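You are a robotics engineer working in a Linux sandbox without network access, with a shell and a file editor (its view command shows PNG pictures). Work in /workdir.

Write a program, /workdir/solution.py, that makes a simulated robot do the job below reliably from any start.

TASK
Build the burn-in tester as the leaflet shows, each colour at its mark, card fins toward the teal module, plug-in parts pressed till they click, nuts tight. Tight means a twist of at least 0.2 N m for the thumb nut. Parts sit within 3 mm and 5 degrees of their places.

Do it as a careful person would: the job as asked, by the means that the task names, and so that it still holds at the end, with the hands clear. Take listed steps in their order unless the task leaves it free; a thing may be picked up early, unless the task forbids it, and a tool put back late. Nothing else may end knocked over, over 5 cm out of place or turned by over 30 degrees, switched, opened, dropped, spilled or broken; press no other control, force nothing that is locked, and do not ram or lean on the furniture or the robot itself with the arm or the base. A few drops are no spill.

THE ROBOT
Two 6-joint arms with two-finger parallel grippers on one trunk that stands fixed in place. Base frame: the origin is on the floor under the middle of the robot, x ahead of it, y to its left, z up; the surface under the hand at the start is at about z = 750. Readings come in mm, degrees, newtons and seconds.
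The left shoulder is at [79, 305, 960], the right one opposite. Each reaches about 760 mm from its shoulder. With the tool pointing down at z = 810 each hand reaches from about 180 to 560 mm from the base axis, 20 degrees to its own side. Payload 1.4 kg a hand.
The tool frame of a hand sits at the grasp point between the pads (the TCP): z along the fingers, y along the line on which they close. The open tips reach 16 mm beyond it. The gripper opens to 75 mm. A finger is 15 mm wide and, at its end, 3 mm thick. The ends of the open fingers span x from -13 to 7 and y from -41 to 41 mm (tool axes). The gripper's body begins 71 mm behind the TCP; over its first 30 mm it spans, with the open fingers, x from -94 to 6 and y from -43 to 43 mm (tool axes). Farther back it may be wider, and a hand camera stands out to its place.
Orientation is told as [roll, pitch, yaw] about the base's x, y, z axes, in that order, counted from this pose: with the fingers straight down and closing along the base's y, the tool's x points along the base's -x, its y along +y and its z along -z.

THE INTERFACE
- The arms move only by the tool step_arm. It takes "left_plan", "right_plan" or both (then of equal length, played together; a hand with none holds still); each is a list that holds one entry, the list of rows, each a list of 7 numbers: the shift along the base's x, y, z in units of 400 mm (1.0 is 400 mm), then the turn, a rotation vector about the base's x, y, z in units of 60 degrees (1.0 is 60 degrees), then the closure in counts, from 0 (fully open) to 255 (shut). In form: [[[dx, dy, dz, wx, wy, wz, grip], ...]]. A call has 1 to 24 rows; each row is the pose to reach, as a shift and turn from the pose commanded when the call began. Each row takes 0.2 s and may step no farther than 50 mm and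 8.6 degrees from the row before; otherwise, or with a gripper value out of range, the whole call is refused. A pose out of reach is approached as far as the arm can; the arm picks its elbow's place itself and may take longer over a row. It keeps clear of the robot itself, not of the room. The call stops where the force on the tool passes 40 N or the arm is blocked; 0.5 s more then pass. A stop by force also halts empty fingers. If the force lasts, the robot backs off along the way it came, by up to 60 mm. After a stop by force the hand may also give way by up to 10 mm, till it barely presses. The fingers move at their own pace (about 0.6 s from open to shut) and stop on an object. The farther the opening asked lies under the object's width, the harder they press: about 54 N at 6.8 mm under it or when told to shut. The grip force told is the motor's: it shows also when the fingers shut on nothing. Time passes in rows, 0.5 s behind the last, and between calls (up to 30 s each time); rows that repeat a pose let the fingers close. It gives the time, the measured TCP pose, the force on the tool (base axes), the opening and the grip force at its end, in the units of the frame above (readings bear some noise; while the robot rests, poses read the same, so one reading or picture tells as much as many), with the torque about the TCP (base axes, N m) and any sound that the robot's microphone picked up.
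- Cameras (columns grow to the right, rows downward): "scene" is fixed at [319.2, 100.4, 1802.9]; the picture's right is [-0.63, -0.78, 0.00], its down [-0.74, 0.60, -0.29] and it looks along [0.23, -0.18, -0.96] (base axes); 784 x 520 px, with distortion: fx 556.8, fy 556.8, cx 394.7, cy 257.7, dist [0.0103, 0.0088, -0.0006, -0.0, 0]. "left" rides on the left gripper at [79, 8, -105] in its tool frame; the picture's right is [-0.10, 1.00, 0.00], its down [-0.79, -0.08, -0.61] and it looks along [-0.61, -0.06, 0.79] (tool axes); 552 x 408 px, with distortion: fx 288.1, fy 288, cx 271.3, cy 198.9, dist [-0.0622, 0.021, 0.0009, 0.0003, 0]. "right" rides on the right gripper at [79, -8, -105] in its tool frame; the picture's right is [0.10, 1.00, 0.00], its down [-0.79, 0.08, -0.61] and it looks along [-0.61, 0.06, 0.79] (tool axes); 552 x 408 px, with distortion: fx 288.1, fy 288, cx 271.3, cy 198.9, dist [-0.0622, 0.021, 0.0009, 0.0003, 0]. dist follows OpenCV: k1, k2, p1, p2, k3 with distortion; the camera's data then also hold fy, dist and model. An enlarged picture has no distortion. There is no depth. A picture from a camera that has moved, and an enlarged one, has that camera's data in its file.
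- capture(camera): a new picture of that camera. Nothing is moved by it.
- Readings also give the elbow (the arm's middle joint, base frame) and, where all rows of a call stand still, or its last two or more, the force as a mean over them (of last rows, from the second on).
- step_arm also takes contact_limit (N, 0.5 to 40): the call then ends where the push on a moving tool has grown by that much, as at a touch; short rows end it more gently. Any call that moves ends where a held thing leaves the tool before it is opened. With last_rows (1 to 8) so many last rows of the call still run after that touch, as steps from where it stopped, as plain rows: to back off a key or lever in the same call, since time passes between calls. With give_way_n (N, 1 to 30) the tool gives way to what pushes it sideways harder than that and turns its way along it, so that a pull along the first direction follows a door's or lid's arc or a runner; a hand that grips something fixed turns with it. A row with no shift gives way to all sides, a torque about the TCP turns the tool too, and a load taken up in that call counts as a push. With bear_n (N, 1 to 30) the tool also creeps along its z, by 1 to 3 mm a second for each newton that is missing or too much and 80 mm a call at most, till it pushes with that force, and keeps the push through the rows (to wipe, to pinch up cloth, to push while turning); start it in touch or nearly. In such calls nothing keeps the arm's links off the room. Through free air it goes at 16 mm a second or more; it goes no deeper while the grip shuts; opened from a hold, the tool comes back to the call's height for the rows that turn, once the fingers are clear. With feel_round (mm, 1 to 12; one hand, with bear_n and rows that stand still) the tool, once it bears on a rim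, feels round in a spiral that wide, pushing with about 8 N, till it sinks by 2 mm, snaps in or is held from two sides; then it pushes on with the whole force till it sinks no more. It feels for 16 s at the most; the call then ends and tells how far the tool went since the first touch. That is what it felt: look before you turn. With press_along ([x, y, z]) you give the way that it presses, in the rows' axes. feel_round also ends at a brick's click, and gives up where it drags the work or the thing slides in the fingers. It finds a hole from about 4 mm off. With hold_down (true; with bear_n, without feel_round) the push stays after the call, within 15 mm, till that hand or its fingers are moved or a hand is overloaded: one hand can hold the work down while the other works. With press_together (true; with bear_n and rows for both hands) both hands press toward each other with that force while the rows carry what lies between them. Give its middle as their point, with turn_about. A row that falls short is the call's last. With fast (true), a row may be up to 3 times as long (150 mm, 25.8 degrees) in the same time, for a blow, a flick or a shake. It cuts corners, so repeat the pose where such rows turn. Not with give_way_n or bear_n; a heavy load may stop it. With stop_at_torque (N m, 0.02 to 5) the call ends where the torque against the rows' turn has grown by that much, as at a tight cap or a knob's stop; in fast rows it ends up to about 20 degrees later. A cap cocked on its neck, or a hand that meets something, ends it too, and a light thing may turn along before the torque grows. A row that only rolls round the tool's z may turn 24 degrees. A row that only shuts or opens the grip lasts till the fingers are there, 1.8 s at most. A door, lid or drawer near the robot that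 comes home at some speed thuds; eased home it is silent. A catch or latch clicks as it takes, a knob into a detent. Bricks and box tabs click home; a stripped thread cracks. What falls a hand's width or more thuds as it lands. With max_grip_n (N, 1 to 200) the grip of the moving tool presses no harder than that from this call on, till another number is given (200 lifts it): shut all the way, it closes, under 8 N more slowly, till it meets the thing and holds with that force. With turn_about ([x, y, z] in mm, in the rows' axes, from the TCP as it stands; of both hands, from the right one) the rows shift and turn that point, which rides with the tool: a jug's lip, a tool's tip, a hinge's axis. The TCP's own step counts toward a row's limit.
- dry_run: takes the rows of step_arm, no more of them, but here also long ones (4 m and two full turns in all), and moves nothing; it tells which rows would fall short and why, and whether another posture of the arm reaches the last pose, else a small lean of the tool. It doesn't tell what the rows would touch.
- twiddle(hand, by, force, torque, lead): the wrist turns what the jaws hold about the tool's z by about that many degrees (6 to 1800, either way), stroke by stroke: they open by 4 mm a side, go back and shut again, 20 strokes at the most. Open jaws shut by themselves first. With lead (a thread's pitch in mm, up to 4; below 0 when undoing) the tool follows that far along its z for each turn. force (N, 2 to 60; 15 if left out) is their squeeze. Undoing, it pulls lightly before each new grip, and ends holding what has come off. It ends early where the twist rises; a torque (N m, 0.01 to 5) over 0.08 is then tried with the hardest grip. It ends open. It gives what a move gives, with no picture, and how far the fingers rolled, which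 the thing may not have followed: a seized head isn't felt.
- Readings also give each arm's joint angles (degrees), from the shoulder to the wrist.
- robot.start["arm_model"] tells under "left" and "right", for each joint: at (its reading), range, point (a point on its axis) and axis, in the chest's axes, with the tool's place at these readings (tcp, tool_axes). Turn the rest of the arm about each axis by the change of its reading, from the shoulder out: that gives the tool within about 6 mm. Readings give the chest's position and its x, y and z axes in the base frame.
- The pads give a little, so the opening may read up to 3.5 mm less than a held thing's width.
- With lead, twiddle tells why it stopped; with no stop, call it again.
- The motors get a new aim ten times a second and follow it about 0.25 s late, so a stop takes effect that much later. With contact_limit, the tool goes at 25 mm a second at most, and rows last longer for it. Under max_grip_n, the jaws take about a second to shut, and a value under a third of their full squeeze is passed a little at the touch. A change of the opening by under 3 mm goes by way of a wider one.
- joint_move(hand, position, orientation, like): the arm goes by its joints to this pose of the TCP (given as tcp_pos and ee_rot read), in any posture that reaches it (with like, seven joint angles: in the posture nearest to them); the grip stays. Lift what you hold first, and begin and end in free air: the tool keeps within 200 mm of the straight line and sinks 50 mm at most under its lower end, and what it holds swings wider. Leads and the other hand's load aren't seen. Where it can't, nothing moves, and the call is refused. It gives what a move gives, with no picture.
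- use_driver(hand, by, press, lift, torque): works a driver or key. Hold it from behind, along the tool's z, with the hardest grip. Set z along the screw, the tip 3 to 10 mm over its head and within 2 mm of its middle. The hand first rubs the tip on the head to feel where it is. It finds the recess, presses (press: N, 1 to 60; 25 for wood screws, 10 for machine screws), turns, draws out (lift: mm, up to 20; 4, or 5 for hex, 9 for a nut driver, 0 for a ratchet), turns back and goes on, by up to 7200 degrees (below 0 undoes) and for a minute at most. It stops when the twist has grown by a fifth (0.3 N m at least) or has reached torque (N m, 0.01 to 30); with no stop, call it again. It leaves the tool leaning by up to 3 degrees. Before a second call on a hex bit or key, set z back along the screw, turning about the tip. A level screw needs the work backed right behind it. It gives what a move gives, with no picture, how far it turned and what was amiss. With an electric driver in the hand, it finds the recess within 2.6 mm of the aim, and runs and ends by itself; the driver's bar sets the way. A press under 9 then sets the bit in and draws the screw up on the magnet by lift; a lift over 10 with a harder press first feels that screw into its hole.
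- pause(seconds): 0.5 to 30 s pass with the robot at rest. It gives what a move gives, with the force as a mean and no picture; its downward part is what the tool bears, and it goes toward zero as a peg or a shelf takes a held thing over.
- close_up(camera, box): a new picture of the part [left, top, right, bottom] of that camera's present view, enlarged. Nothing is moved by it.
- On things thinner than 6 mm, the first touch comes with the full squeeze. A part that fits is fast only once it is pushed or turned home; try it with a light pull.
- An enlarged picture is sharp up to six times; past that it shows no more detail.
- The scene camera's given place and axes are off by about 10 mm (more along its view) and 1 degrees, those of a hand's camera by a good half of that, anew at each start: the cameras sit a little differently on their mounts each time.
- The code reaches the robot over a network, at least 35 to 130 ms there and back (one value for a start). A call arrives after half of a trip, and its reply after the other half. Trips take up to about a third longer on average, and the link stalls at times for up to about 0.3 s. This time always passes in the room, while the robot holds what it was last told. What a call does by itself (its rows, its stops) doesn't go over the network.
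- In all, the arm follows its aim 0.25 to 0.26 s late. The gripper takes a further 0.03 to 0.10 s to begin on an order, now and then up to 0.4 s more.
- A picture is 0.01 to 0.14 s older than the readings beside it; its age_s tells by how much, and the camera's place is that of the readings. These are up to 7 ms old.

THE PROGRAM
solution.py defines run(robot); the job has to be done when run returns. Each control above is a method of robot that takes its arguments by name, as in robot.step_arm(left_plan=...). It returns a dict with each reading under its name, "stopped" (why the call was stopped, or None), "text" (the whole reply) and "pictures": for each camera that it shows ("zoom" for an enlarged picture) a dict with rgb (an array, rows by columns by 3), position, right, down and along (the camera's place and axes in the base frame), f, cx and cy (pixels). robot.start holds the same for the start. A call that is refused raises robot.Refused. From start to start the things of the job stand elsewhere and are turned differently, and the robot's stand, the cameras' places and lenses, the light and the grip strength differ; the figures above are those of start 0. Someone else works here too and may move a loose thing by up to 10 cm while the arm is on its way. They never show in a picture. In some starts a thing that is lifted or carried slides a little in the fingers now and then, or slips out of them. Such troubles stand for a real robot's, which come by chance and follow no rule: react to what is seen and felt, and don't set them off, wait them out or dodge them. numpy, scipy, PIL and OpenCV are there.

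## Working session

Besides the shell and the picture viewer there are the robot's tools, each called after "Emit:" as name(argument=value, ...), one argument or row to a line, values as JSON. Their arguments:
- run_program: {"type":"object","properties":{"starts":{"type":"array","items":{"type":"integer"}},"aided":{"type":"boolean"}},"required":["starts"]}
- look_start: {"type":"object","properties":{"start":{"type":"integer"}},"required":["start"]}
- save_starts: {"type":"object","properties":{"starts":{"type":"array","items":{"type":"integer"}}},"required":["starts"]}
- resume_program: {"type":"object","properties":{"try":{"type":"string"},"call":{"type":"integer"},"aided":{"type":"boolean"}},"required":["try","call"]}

Start 0 reads:
time: 0.0
left_tcp_pos: [306.4, 377.7, 969.6]
left_ee_rot: [0.7, 0.5, 0.0]
left_contact_force: [-1.3, 0.4, 0.1]
left_torque: [0.02, 0.01, 0.02]
left_finger_gap: 75.0
left_finger_force: 0.0
left_joint angles: [-14.5, 6.5, 0.0, 100.1, 73.7, 90.8, -14.5]
left_elbow: [108.9, 313.0, 1222.0]
right_tcp_pos: [283.3, -274.6, 971.3]
right_ee_rot: [0.3, -0.1, 0.0]
right_contact_force: [0.0, -0.2, 0.1]
right_torque: [0.0, -0.03, -0.03]
right_finger_gap: 75.0
right_finger_force: 0.0
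right_joint angles: [5.3, -0.8, 0.0, 107.4, 73.4, 89.7, 5.2]
right_elbow: [76.0, -299.1, 1223.9]
chest position: [-0.2, 0.1, 960.0]
chest axes: [[1.0, -0.0002, 0.0], [0.0002, 1.0, 0.0], [0.0, 0.0, 1.0]]
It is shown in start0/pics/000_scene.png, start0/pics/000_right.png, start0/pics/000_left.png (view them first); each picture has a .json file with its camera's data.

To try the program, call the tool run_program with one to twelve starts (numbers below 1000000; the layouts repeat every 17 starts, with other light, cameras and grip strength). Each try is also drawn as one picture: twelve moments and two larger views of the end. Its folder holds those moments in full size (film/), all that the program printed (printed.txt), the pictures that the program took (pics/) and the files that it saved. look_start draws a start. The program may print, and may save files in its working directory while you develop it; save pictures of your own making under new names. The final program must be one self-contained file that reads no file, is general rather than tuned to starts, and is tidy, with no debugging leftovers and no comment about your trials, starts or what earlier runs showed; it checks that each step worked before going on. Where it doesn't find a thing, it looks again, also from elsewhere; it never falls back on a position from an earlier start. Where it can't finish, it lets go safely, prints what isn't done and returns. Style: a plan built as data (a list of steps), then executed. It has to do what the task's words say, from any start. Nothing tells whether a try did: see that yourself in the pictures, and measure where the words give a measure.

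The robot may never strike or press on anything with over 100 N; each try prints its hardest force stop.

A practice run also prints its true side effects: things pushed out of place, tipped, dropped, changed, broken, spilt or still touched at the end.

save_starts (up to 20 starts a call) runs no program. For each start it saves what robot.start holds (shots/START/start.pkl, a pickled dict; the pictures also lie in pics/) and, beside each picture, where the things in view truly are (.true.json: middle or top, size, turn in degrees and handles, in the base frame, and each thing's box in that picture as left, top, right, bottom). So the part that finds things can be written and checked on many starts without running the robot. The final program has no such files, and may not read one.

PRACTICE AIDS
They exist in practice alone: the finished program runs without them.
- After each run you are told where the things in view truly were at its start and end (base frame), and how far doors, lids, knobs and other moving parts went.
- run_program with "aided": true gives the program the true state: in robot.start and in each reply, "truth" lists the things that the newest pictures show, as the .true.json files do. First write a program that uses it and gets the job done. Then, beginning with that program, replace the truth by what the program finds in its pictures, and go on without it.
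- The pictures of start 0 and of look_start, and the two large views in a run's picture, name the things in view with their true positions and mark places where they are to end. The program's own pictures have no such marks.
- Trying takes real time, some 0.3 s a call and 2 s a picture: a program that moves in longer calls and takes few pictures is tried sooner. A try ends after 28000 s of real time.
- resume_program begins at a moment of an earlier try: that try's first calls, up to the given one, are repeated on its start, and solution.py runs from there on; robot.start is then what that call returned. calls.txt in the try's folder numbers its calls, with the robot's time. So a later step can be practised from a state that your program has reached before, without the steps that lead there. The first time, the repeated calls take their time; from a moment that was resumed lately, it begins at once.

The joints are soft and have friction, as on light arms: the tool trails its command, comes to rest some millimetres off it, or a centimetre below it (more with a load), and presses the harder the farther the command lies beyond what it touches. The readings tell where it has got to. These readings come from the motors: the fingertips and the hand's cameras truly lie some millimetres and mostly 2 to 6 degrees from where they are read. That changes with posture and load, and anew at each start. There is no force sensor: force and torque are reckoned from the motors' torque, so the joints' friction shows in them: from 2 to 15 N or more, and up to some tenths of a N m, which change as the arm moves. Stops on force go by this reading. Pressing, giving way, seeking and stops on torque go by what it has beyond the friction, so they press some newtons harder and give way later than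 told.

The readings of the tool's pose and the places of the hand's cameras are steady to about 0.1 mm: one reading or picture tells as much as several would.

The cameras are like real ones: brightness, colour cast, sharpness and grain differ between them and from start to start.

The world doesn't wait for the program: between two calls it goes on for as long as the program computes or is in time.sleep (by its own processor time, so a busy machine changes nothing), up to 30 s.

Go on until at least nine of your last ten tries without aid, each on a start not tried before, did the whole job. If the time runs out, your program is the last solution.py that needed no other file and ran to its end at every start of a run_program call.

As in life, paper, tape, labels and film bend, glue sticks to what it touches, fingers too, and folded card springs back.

```bash
cd /workdir; ls -laR . | head -50; cat start0/pics/*.json; nproc; free -g; python3 -V; pip list 2>/dev/null
```

```text
.:
total 16
drwxr-xr-x  4 agent agent 4096 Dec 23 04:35 .
drwxr-xr-x 22 root  root  4096 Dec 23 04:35 ..
drwxr-xr-x  2 agent agent 4096 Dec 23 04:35 pics
drwxr-xr-x  3 agent agent 4096 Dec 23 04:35 start0

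./pics:
total 8
drwxr-xr-x 2 agent agent 4096 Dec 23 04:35 .
drwxr-xr-x 4 agent agent 4096 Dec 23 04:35 ..

./start0:
total 12
drwxr-xr-x 3 agent agent 4096 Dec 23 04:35 .
drwxr-xr-x 4 agent agent 4096 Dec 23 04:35 ..
drwxr-xr-x 2 agent agent 4096 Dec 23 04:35 pics

./start0/pics:
total 1412
drwxr-xr-x 2 agent agent   4096 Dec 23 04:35 .
drwxr-xr-x 3 agent agent   4096 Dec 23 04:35 ..
-rw-r--r-- 1 agent agent    274 Jan  1  1970 000_left.json
-rw-r--r-- 1 agent agent 363200 Jan  1  1970 000_left.png
-rw-r--r-- 1 agent agent    274 Jan  1  1970 000_right.json
-rw-r--r-- 1 agent agent 349878 Jan  1  1970 000_right.png
-rw-r--r-- 1 agent agent    273 Jan  1  1970 000_scene.json
-rw-r--r-- 1 agent agent 708186 Jan  1  1970 000_scene.png
{"position": [228.1, 383.4, 1075.7], "right": [0.0979, 0.9951, 0.0107], "down": [0.7918, -0.0844, 0.6049], "along": [0.6028, -0.0508, -0.7963], "f": 288.1, "cx": 271.3, "cy": 198.9, "fy": 288.0, "dist": [-0.0622, 0.021, 0.0009, 0.0003, 0], "model": "radial", "age_s": 0.031}{"position": [203.7, -282.9, 1076.6], "right": [-0.0965, 0.9953, 0.0038], "down": [0.7854, 0.0738, 0.6146], "along": [0.6115, 0.0623, -0.7889], "f": 288.1, "cx": 271.3, "cy": 198.9, "fy": 288.0, "dist": [-0.0622, 0.021, 0.0009, 0.0003, 0], "model": "radial", "age_s": 0.037}{"position": [319.2, 100.4, 1802.9], "right": [-0.6264, -0.7795, 0.0], "down": [-0.7449, 0.5985, -0.2949], "along": [0.2299, -0.1847, -0.9555], "f": 556.8, "cx": 394.7, "cy": 257.7, "fy": 556.8, "dist": [0.0103, 0.0088, -0.0006, -0.0, 0], "model": "radial", "age_s": 0.077}2
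               total        used        free      shared  buff/cache   available
Mem:               3           0           3           0           0           3
Swap:              0           0           0
Python 3.13.15
```

View /workdir/start0/pics/000_scene.png

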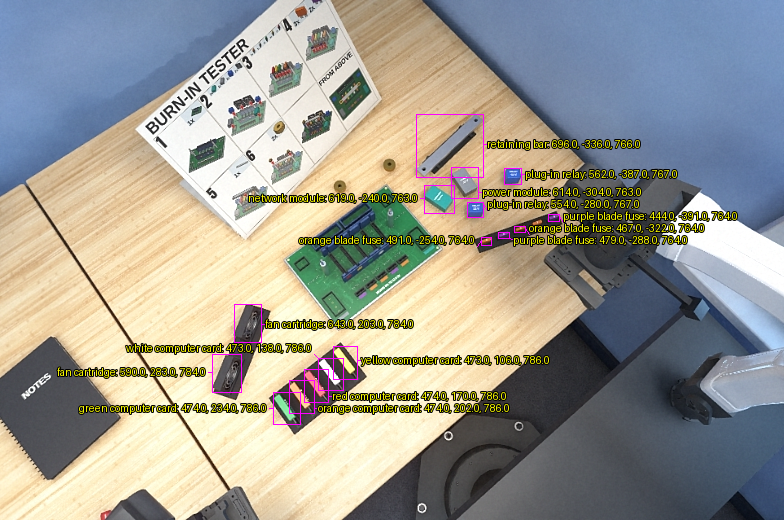

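View /workdir/start0/pics/000_right.png

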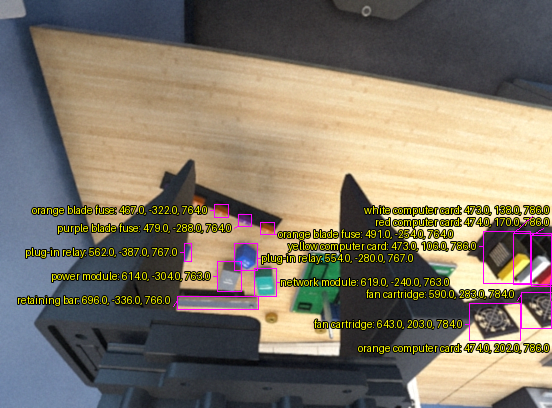

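View /workdir/start0/pics/000_left.png

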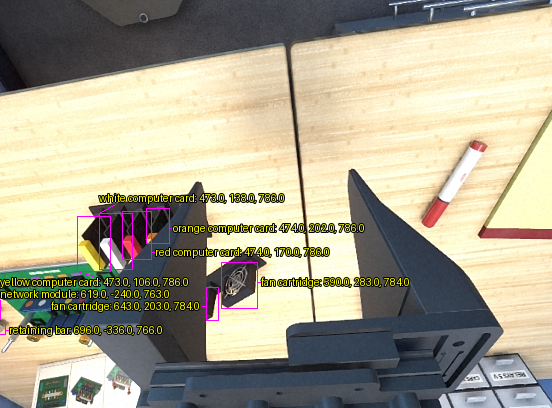

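Emit:
save_starts(
  starts=[0,1,2,3,4,5,6,7,8,9,10,11,12,13,14,15,16],
)

```text
shots/0: start.pkl, pics/000_scene.true.json, pics/000_right.true.json, pics/000_left.true.json
shots/1: start.pkl, pics/000_scene.true.json, pics/000_right.true.json, pics/000_left.true.json
shots/2: start.pkl, pics/000_scene.true.json, pics/000_right.true.json, pics/000_left.true.json
shots/3: start.pkl, pics/000_scene.true.json, pics/000_right.true.json, pics/000_left.true.json
shots/4: start.pkl, pics/000_scene.true.json, pics/000_right.true.json, pics/000_left.true.json
shots/5: start.pkl, pics/000_scene.true.json, pics/000_right.true.json, pics/000_left.true.json
shots/6: start.pkl, pics/000_scene.true.json, pics/000_right.true.json, pics/000_left.true.json
shots/7: start.pkl, pics/000_scene.true.json, pics/000_right.true.json, pics/000_left.true.json
shots/8: start.pkl, pics/000_scene.true.json, pics/000_right.true.json, pics/000_left.true.json
shots/9: start.pkl, pics/000_scene.true.json, pics/000_right.true.json, pics/000_left.true.json
shots/10: start.pkl, pics/000_scene.true.json, pics/000_right.true.json, pics/000_left.true.json
shots/11: start.pkl, pics/000_scene.true.json, pics/000_right.true.json, pics/000_left.true.json
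shots/12: start.pkl, pics/000_scene.true.json, pics/000_right.true.json, pics/000_left.true.json
shots/13: start.pkl, pics/000_scene.true.json, pics/000_right.true.json, pics/000_left.true.json
shots/14: start.pkl, pics/000_scene.true.json, pics/000_right.true.json, pics/000_left.true.json
shots/15: start.pkl, pics/000_scene.true.json, pics/000_right.true.json, pics/000_left.true.json
shots/16: start.pkl, pics/000_scene.true.json, pics/000_right.true.json, pics/000_left.true.json
```

```bash
cd /workdir; ls -R shots | head -40; python3 -c "
import numpy, scipy, cv2, PIL; print(numpy.__version__, scipy.__version__, cv2.__version__, PIL.__version__)"; python3 -c "import matplotlib" ; which gcc
```

```text
shots:
0
1
10
11
12
13
14
15
16
2
3
4
5
6
7
8
9

shots/0:
pics
start.pkl

shots/0/pics:
000_left.json
000_left.png
000_left.true.json
000_right.json
000_right.png
000_right.true.json
000_scene.json
000_scene.png
000_scene.true.json

shots/1:
pics
start.pkl

shots/1/pics:
000_left.json
2.3.5 1.16.1 4.12.0 12.3.0Traceback (most recent call last):
  File "<string>", line 1, in <module>
    import matplotlib
ModuleNotFoundError: No module named 'matplotlib'
which: no gcc in (/usr/local/sbin:/usr/local/bin:/usr/sbin:/usr/bin:/sbin:/bin)
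```

```bash
cd /workdir; cat shots/0/pics/000_scene.true.json; echo; python3 -c "
import pickle
d=pickle.load(open('shots/0/start.pkl','rb'))
for k,v in d.items():
    if k=='pictures':
        for c,p in v.items():
            print(c,{a:(b if a!='rgb' else b.shape) for a,b in p.items()})
    else: print(k,':',v)
"
```

```text
{"time_s": 0.0, "things": [{"name": "retaining bar", "centre": [696.0, -336.0, 766.0], "size": [180.0, 22.0, 9.0], "yaw": -83.0, "tilt": 0, "foot_top_z": [762.0, 771.0], "box": [416, 114, 483, 177]}, {"name": "fan cartridge", "centre": [590.0, 283.0, 784.0], "size": [60.0, 15.0, 60.0], "yaw": -56.0, "tilt": 0, "foot_top_z": [754.0, 814.0], "box": [212, 354, 241, 392]}, {"name": "fan cartridge", "centre": [643.0, 203.0, 784.0], "size": [60.0, 15.0, 60.0], "yaw": -56.0, "tilt": 0, "foot_top_z": [754.0, 814.0], "box": [234, 304, 261, 342]}, {"name": "plug-in relay", "centre": [554.0, -280.0, 767.0], "size": [28.0, 21.0, 34.0], "yaw": -127.0, "tilt": 0, "foot_top_z": [750.0, 783.0], "box": [467, 202, 483, 217]}, {"name": "plug-in relay", "centre": [562.0, -387.0, 767.0], "size": [28.0, 21.0, 34.0], "yaw": -125.0, "tilt": 0, "foot_top_z": [750.0, 783.0], "box": [504, 168, 521, 184]}, {"name": "power module", "centre": [614.0, -304.0, 763.0], "size": [30.0, 52.0, 26.0], "yaw": -98.0, "tilt": 0, "foot_top_z": [750.0, 775.0], "box": [451, 167, 478, 198]}, {"name": "network module", "centre": [619.0, -240.0, 763.0], "size": [30.0, 52.0, 26.0], "yaw": -76.0, "tilt": 0, "foot_top_z": [750.0, 775.0], "box": [424, 185, 454, 213]}, {"name": "red computer card", "centre": [474.0, 170.0, 786.0], "size": [13.0, 66.0, 64.0], "yaw": -90.0, "tilt": 3, "foot_top_z": [754.0, 818.0], "box": [304, 369, 328, 402]}, {"name": "yellow computer card", "centre": [473.0, 106.0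, 786.0], "size": [13.0, 66.0, 64.0], "yaw": -90.0, "tilt": 3, "foot_top_z": [754.0, 818.0], "box": [333, 346, 357, 379]}, {"name": "green computer card", "centre": [474.0, 234.0, 786.0], "size": [13.0, 66.0, 64.0], "yaw": -90.0, "tilt": 3, "foot_top_z": [754.0, 818.0], "box": [273, 392, 300, 424]}, {"name": "white computer card", "centre": [473.0, 138.0, 786.0], "size": [13.0, 66.0, 64.0], "yaw": -90.0, "tilt": 3, "foot_top_z": [754.0, 818.0], "box": [318, 358, 343, 390]}, {"name": "orange computer card", "centre": [474.0, 202.0, 786.0], "size": [13.0, 66.0, 64.0], "yaw": -90.0, "tilt": 3, "foot_top_z": [754.0, 818.0], "box": [289, 380, 314, 413]}, {"name": "purple blade fuse", "centre": [479.0, -288.0, 764.0], "size": [19.0, 5.0, 19.0], "yaw": -109.0, "tilt": 0, "foot_top_z": [754.0, 773.0], "box": [498, 232, 509, 238]}, {"name": "orange blade fuse", "centre": [491.0, -254.0, 764.0], "size": [19.0, 5.0, 19.0], "yaw": -109.0, "tilt": 0, "foot_top_z": [754.0, 773.0], "box": [481, 237, 491, 245]}, {"name": "orange blade fuse", "centre": [467.0, -322.0, 764.0], "size": [19.0, 5.0, 19.0], "yaw": -109.0, "tilt": 0, "foot_top_z": [754.0, 773.0], "box": [514, 226, 525, 232]}, {"name": "purple blade fuse", "centre": [444.0, -391.0, 764.0], "size": [19.0, 5.0, 19.0], "yaw": -109.0, "tilt": 0, "foot_top_z": [754.0, 773.0], "box": [548, 214, 559, 221]}]}
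stopped : None
text : time: 0.0
left_tcp_pos: [306.4, 377.7, 969.6]
left_ee_rot: [0.7, 0.5, 0.0]
left_contact_force: [-1.3, 0.4, 0.1]
left_torque: [0.02, 0.01, 0.02]
left_finger_gap: 75.0
left_finger_force: 0.0
left_joint angles: [-14.5, 6.5, 0.0, 100.1, 73.7, 90.8, -14.5]
left_elbow: [108.9, 313.0, 1222.0]
right_tcp_pos: [283.3, -274.6, 971.3]
right_ee_rot: [0.3, -0.1, 0.0]
right_contact_force: [0.0, -0.2, 0.1]
right_torque: [0.0, -0.03, -0.03]
right_finger_gap: 75.0
right_finger_force: 0.0
right_joint angles: [5.3, -0.8, 0.0, 107.4, 73.4, 89.7, 5.2]
right_elbow: [76.0, -299.1, 1223.9]
chest position: [-0.2, 0.1, 960.0]
chest axes: [[1.0, -0.0002, 0.0], [0.0002, 1.0, 0.0], [0.0, 0.0, 1.0]]
time : 0.0
left_tcp_pos : [306.4, 377.7, 969.6]
left_ee_rot : [0.7, 0.5, 0.0]
left_contact_force : [-1.3, 0.4, 0.1]
left_torque : [0.02, 0.01, 0.02]
left_finger_gap : 75.0
left_finger_force : 0.0
left_joint angles : [-14.5, 6.5, 0.0, 100.1, 73.7, 90.8, -14.5]
left_elbow : [108.9, 313.0, 1222.0]
right_tcp_pos : [283.3, -274.6, 971.3]
right_ee_rot : [0.3, -0.1, 0.0]
right_contact_force : [0.0, -0.2, 0.1]
right_torque : [0.0, -0.03, -0.03]
right_finger_gap : 75.0
right_finger_force : 0.0
right_joint angles : [5.3, -0.8, 0.0, 107.4, 73.4, 89.7, 5.2]
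right_elbow : [76.0, -299.1, 1223.9]
chest position : [-0.2, 0.1, 960.0]
chest axes : [[1.0, -0.0002, 0.0], [0.0002, 1.0, 0.0], [0.0, 0.0, 1.0]]
scene {'position': array([ 319.2,  100.4, 1802.9]), 'right': array([-0.6264, -0.7795,  0.    ]), 'down': array([-0.7449,  0.5985, -0.2949]), 'along': array([ 0.2299, -0.1847, -0.9555]), 'f': 556.8, 'cx': 394.7, 'cy': 257.7, 'fy': 556.8, 'dist': array([ 0.0103,  0.0088, -0.0006, -0.    ,  0.    ]), 'model': 'radial', 'age_s': 0.077, 'rgb': (520, 784, 3)}
right {'position': array([ 203.7, -282.9, 1076.6]), 'right': array([-0.0965,  0.9953,  0.0038]), 'down': array([0.7854, 0.0738, 0.6146]), 'along': array([ 0.6115,  0.0623, -0.7889]), 'f': 288.1, 'cx': 271.3, 'cy': 198.9, 'fy': 288.0, 'dist': array([-0.0622,  0.021 ,  0.0009,  0.0003,  0.    ]), 'model': 'radial', 'age_s': 0.037, 'rgb': (408, 552, 3)}
left {'position': array([ 228.1,  383.4, 1075.7]), 'right': array([0.0979, 0.9951, 0.0107]), 'down': array([ 0.7918, -0.0844,  0.6049]), 'along': array([ 0.6028, -0.0508, -0.7963]), 'f': 288.1, 'cx': 271.3, 'cy': 198.9, 'fy': 288.0, 'dist': array([-0.0622,  0.021 ,  0.0009,  0.0003,  0.    ]), 'model': 'radial', 'age_s': 0.031, 'rgb': (408, 552, 3)}
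arm_model : {'left': {'at': [-14.52, 6.54, 0.0, 100.12, 73.66, 90.82, -14.46], 'range': [[-148.0, 173.0], [-88.0, 118.0], [0.0, 0.0], [2.0, 175.0], [-88.0, 88.0], [2.0, 178.0], [-118.0, 118.0]], 'point': [[60.0, 300.0, -40.9], [79.4, 305.0, 0.0], [79.4, 305.0, 0.0], [108.5, 312.5, 262.3], [352.4, 375.7, 249.5], [390.2, 385.5, 175.3], [351.6, 376.0, 140.2]], 'axis': [[0.0, 0.0, -1.0], [-0.2506, 0.9681, 0.0], [0.0, 0.0, 0.0], [-0.2506, 0.9681, 0.0], [-0.2506, 0.9681, 0.0], [0.9681, 0.2506, -0.0056], [0.009, -0.0124, 0.9999]], 'slides': [False, False, False, False, False, False, False], 'tcp': [306.5, 377.6, 9.6], 'tool_axes': [[-1.0, -0.001, 0.009], [-0.0009, 0.9999, 0.0124], [-0.009, 0.0124, -0.9999]]}, 'right': {'at': [5.28, -0.84, 0.0, 107.36, 73.36, 89.73, 5.24], 'range': [[-148.0, 173.0], [-88.0, 118.0], [0.0, 0.0], [2.0, 175.0], [-88.0, 88.0], [2.0, 178.0], [-118.0, 118.0]], 'point': [[60.0, -300.0, -40.9], [79.9, -298.1, 0.0], [79.9, -298.1, 0.0], [76.1, -298.5, 264.0], [326.9, -275.3, 251.8], [366.4, -271.7, 177.9], [327.2, -275.1, 142.5]], 'axis': [[0.0, 0.0, 1.0], [-0.0921, 0.9958, 0.0], [0.0, 0.0, 0.0], [-0.0921, 0.9958, 0.0], [-0.0921, 0.9958, 0.0], [-0.9958, -0.0921, -0.0021], [0.0017, 0.0049, -1.0]], 'slides': [False, False, False, False, False, False, False], 'tcp': [283.4, -274.5, 11.4], 'tool_axes': [[-1.0, -0.0007, -0.0017], [-0.0007, 1.0, 0.0049], [0.0017, 0.0049, -1.0]]}}
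```

View /workdir/shots/0/pics/000_scene.png

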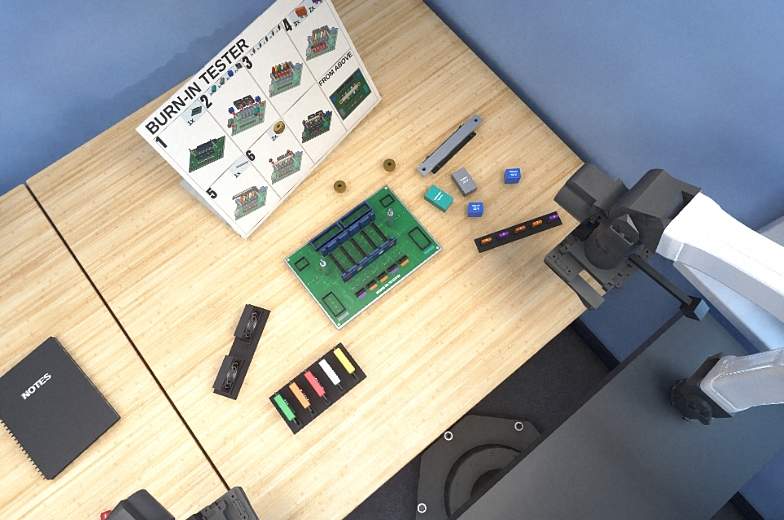

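```bash
cd /workdir; cat > solution.py <<'EOF'
from PIL import Image
def run(robot):
    boxes = {'leaf':[130,0,390,240],'l1':[140,100,270,230],'l2':[200,60,330,190],'l3':[250,0,380,130],'l4':[260,60,390,190],
      'board':[280,180,450,335],'parts':[410,105,570,260],'cards':[205,295,375,440],'nuts':[320,140,410,210]}
    for k,b in boxes.items():
        r = robot.close_up(camera='scene', box=b)
        p = r['pictures']['zoom']
        print(k, {a:(v if a!='rgb' else v.shape) for a,v in p.items()}, r.get('time'))
        print(r['text'])
        print(list(r.keys()))
        if 'truth' in r: print(r['truth'])
        Image.fromarray(p['rgb']).save('z_%s.png'%k)
EOF
python3 - <<'EOF'
from PIL import Image
import numpy as np
for g,rng in enumerate([range(1,7),range(7,13),range(13,17)]):
    W=Image.new('RGB',(784*2,520*3))
    for i,s in enumerate(rng):
        W.paste(Image.open(f'/workdir/shots/{s}/pics/000_scene.png'),((i%2)*784,(i//2)*520))
    W.save(f'/workdir/pics/m{g}.png')
EOF
```

```text
(no output)
```

Emit:
run_program(
  starts=[0],
  aided=true,
)

```text
start 0: the program ran to its end; ended at 3 s after 9 calls; force stops 0; side effects: none; picture: runs/002_start0/film.png
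truly, at the start (base frame, mm): retaining bar middle [696.0, -336.0, 766.0], turned -83.0 degrees; fan cartridge middle [590.0, 283.0, 784.0], turned -56.0 degrees; fan cartridge middle [643.0, 203.0, 784.0], turned -56.0 degrees; plug-in relay middle [554.0, -280.0, 767.0], turned -127.0 degrees; plug-in relay middle [562.0, -387.0, 767.0], turned -125.0 degrees; power module middle [614.0, -304.0, 763.0], turned -98.0 degrees; network module middle [619.0, -240.0, 763.0], turned -76.0 degrees; red computer card middle [474.0, 170.0, 786.0], turned -90.0 degrees; yellow computer card middle [473.0, 106.0, 786.0], turned -90.0 degrees; green computer card middle [474.0, 234.0, 786.0], turned -90.0 degrees; white computer card middle [473.0, 138.0, 786.0], turned -90.0 degrees; orange computer card middle [474.0, 202.0, 786.0], turned -90.0 degrees; purple blade fuse middle [479.0, -288.0, 764.0], turned -109.0 degrees; orange blade fuse middle [491.0, -254.0, 764.0], turned -109.0 degrees; orange blade fuse middle [467.0, -322.0, 764.0], turned -109.0 degrees; purple blade fuse middle [444.0, -391.0, 764.0], turned -109.0 degrees
truly, at the end (base frame, mm): retaining bar middle [696.0, -336.0, 766.0], turned -83.0 degrees; fan cartridge middle [590.0, 283.0, 784.0], turned -56.0 degrees; fan cartridge middle [643.0, 203.0, 784.0], turned -56.0 degrees; plug-in relay middle [554.0, -280.0, 767.0], turned -127.0 degrees; plug-in relay middle [562.0, -387.0, 767.0], turned -125.0 degrees; power module middle [614.0, -304.0, 763.0], turned -98.0 degrees; network module middle [619.0, -240.0, 763.0], turned -76.0 degrees; red computer card middle [474.0, 170.0, 786.0], turned -90.0 degrees; yellow computer card middle [473.0, 106.0, 786.0], turned -90.0 degrees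; green computer card middle [474.0, 234.0, 786.0], turned -90.0 degrees; white computer card middle [473.0, 138.0, 786.0], turned -90.0 degrees; orange computer card middle [474.0, 202.0, 786.0], turned -90.0 degrees; purple blade fuse middle [479.0, -288.0, 764.0], turned -109.0 degrees; orange blade fuse middle [491.0, -254.0, 764.0], turned -109.0 degrees; orange blade fuse middle [467.0, -322.0, 764.0], turned -109.0 degrees; purple blade fuse middle [444.0, -391.0, 764.0], turned -109.0 degrees
21, 784, 3)} None
7.45 times; it has an f, cx and cy of its own
['stopped', 'text', '7.45 times; it has an f, cx and cy of its own', 'truth', 'pictures']
[{'name': 'retaining bar', 'centre': [696.0, -336.0, 766.0], 'size': [180.0, 22.0, 9.0], 'yaw': -83.0, 'tilt': 0, 'foot_top_z': [762.0, 771.0]}, {'name': 'fan cartridge', 'centre': [590.0, 283.0, 784.0], 'size': [60.0, 15.0, 60.0], 'yaw': -56.0, 'tilt': 0, 'foot_top_z': [754.0, 814.0]}, {'name': 'fan cartridge', 'centre': [643.0, 203.0, 784.0], 'size': [60.0, 15.0, 60.0], 'yaw': -56.0, 'tilt': 0, 'foot_top_z': [754.0, 814.0]}, {'name': 'plug-in relay', 'centre': [554.0, -280.0, 767.0], 'size': [28.0, 21.0, 34.0], 'yaw': -127.0, 'tilt': 0, 'foot_top_z': [750.0, 783.0]}, {'name': 'plug-in relay', 'centre': [562.0, -387.0, 767.0], 'size': [28.0, 21.0, 34.0], 'yaw': -125.0, 'tilt': 0, 'foot_top_z': [750.0, 783.0]}, {'name': 'power module', 'centre': [614.0, -304.0, 763.0], 'size': [30.0, 52.0, 26.0], 'yaw': -98.0, 'tilt': 0, 'foot_top_z': [750.0, 775.0]}, {'name': 'network module', 'centre': [619.0, -240.0, 763.0], 'size': [30.0, 52.0, 26.0], 'yaw': -76.0, 'tilt': 0, 'foot_top_z': [750.0, 775.0]}, {'name': 'red computer card', 'centre': [474.0, 170.0, 786.0], 'size': [13.0, 66.0, 64.0], 'yaw': -90.0, 'tilt': 3, 'foot_top_z': [754.0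, 818.0]}, {'name': 'yellow computer card', 'centre': [473.0, 106.0, 786.0], 'size': [13.0, 66.0, 64.0], 'yaw': -90.0, 'tilt': 3, 'foot_top_z': [754.0, 818.0]}, {'name': 'green computer card', 'centre': [474.0, 234.0, 786.0], 'size': [13.0, 66.0, 64.0], 'yaw': -90.0, 'tilt': 3, 'foot_top_z': [754.0, 818.0]}, {'name': 'white computer card', 'centre': [473.0, 138.0, 786.0], 'size': [13.0, 66.0, 64.0], 'yaw': -90.0, 'tilt': 3, 'foot_top_z': [754.0, 818.0]}, {'name': 'orange computer card', 'centre': [474.0, 202.0, 786.0], 'size': [13.0, 66.0, 64.0], 'yaw': -90.0, 'tilt': 3, 'foot_top_z': [754.0, 818.0]}, {'name': 'purple blade fuse', 'centre': [479.0, -288.0, 764.0], 'size': [19.0, 5.0, 19.0], 'yaw': -109.0, 'tilt': 0, 'foot_top_z': [754.0, 773.0]}, {'name': 'orange blade fuse', 'centre': [491.0, -254.0, 764.0], 'size': [19.0, 5.0, 19.0], 'yaw': -109.0, 'tilt': 0, 'foot_top_z': [754.0, 773.0]}, {'name': 'orange blade fuse', 'centre': [467.0, -322.0, 764.0], 'size': [19.0, 5.0, 19.0], 'yaw': -109.0, 'tilt': 0, 'foot_top_z': [754.0, 773.0]}, {'name': 'purple blade fuse', 'centre': [444.0, -391.0, 764.0], 'size': [19.0, 5.0, 19.0], 'yaw': -109.0, 'tilt': 0, 'foot_top_z': [754.0, 773.0]}]
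```

```bash
cd /workdir; ls -R runs/002_start0; head -c 1500 runs/002_start0/printed.txt; cat runs/002_start0/calls.txt
```

```text
runs/002_start0:
calls.txt
film
film.png
pics
printed.txt
solution.py
z_board.png
z_cards.png
z_l1.png
z_l2.png
z_l3.png
z_l4.png
z_leaf.png
z_nuts.png
z_parts.png

runs/002_start0/film:
00_0s.png
01_0s.png
02_0s.png
03_0s.png
04_0s.png
05_0s.png
06_3s.png
07_3s.png
08_3s.png
09_3s.png
10_3s.png
11_3s.png

runs/002_start0/pics:
000_left.json
000_left.png
000_right.json
000_right.png
000_scene.json
000_scene.png
001_zoom.json
001_zoom.png
002_zoom.json
002_zoom.png
003_zoom.json
003_zoom.png
004_zoom.json
004_zoom.png
005_zoom.json
005_zoom.png
006_zoom.json
006_zoom.png
007_zoom.json
007_zoom.png
008_zoom.json
008_zoom.png
009_zoom.json
009_zoom.png
leaf {'position': array([ 319.2,  100.4, 1802.9]), 'right': array([-0.6264, -0.7795,  0.    ]), 'down': array([-0.7449,  0.5985, -0.2949]), 'along': array([ 0.2299, -0.1847, -0.9555]), 'f': 1211.4, 'cx': 684.1, 'cy': 558.6, 'age_s': 0.1, 'rgb': (521, 784, 3)} None
2.18 times; it has an f, cx and cy of its own
['stopped', 'text', '2.18 times; it has an f, cx and cy of its own', 'truth', 'pictures']
[{'name': 'retaining bar', 'centre': [696.0, -336.0, 766.0], 'size': [180.0, 22.0, 9.0], 'yaw': -83.0, 'tilt': 0, 'foot_top_z': [762.0, 771.0]}, {'name': 'fan cartridge', 'centre': [590.0, 283.0, 784.0], 'size': [60.0, 15.0, 60.0], 'yaw': -56.0, 'tilt': 0, 'foot_top_z': [754.0, 814.0]}, {'name': 'fan cartridge', 'centre': [643.0, 203.0, 784.0], 'size': [60.0, 15.0, 60.0], 'yaw': -56.0, 'tilt': 0, 'foot_top_z': [754.0, 814.0]}, {'name': 'plug-in relay', 'centre': [554.0, -280.0, 767.0], 'size': [28.0, 21.0, 34.0], 'yaw': -127.0, 'tilt': 0, 'foot_top_z': [750.0, 783.0]}, {'name': 'plug-in relay', 'centre':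 [562.0, -387.0, 767.0], 'size': [28.0, 21.0, 34.0], 'yaw': -125.0, 'tilt': 0, 'foot_top_z': [750.0, 783.0]}, {'name': 'power module', 'centre': [614.0, -304.0, 763.0], 'size': [30.0, 52.0, 26.0], 'yaw': -98.0, 'tilt': 0, 'foot_top_z': [750.0, 775.0]}, {'name': 'network module', 'centre': [619.0, -240.0, 763.0], 'size': [30.0, 52.0, 26.0], 'yaw': -76.0, 'tilt': 0, 'foot_top_z': [750.0, 775.0]}, {'name': 'red computer card', 'centre': [474.0, 170.0, 786.0], 'size': [13.0, 66.0, 64.0],1 0.1 s close_up
2 0.4 s close_up
3 0.7 s close_up
4 1.0 s close_up
5 1.4 s close_up
6 1.7 s close_up
7 2.0 s close_up
8 2.3 s close_up
9 2.7 s close_up
```

View /workdir/runs/002_start0/z_leaf.png

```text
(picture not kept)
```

View /workdir/runs/002_start0/z_board.png

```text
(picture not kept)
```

View /workdir/runs/002_start0/z_parts.png

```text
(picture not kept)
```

View /workdir/runs/002_start0/z_cards.png

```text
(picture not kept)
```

View /workdir/runs/002_start0/z_l2.png

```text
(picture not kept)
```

View /workdir/runs/002_start0/z_l4.png

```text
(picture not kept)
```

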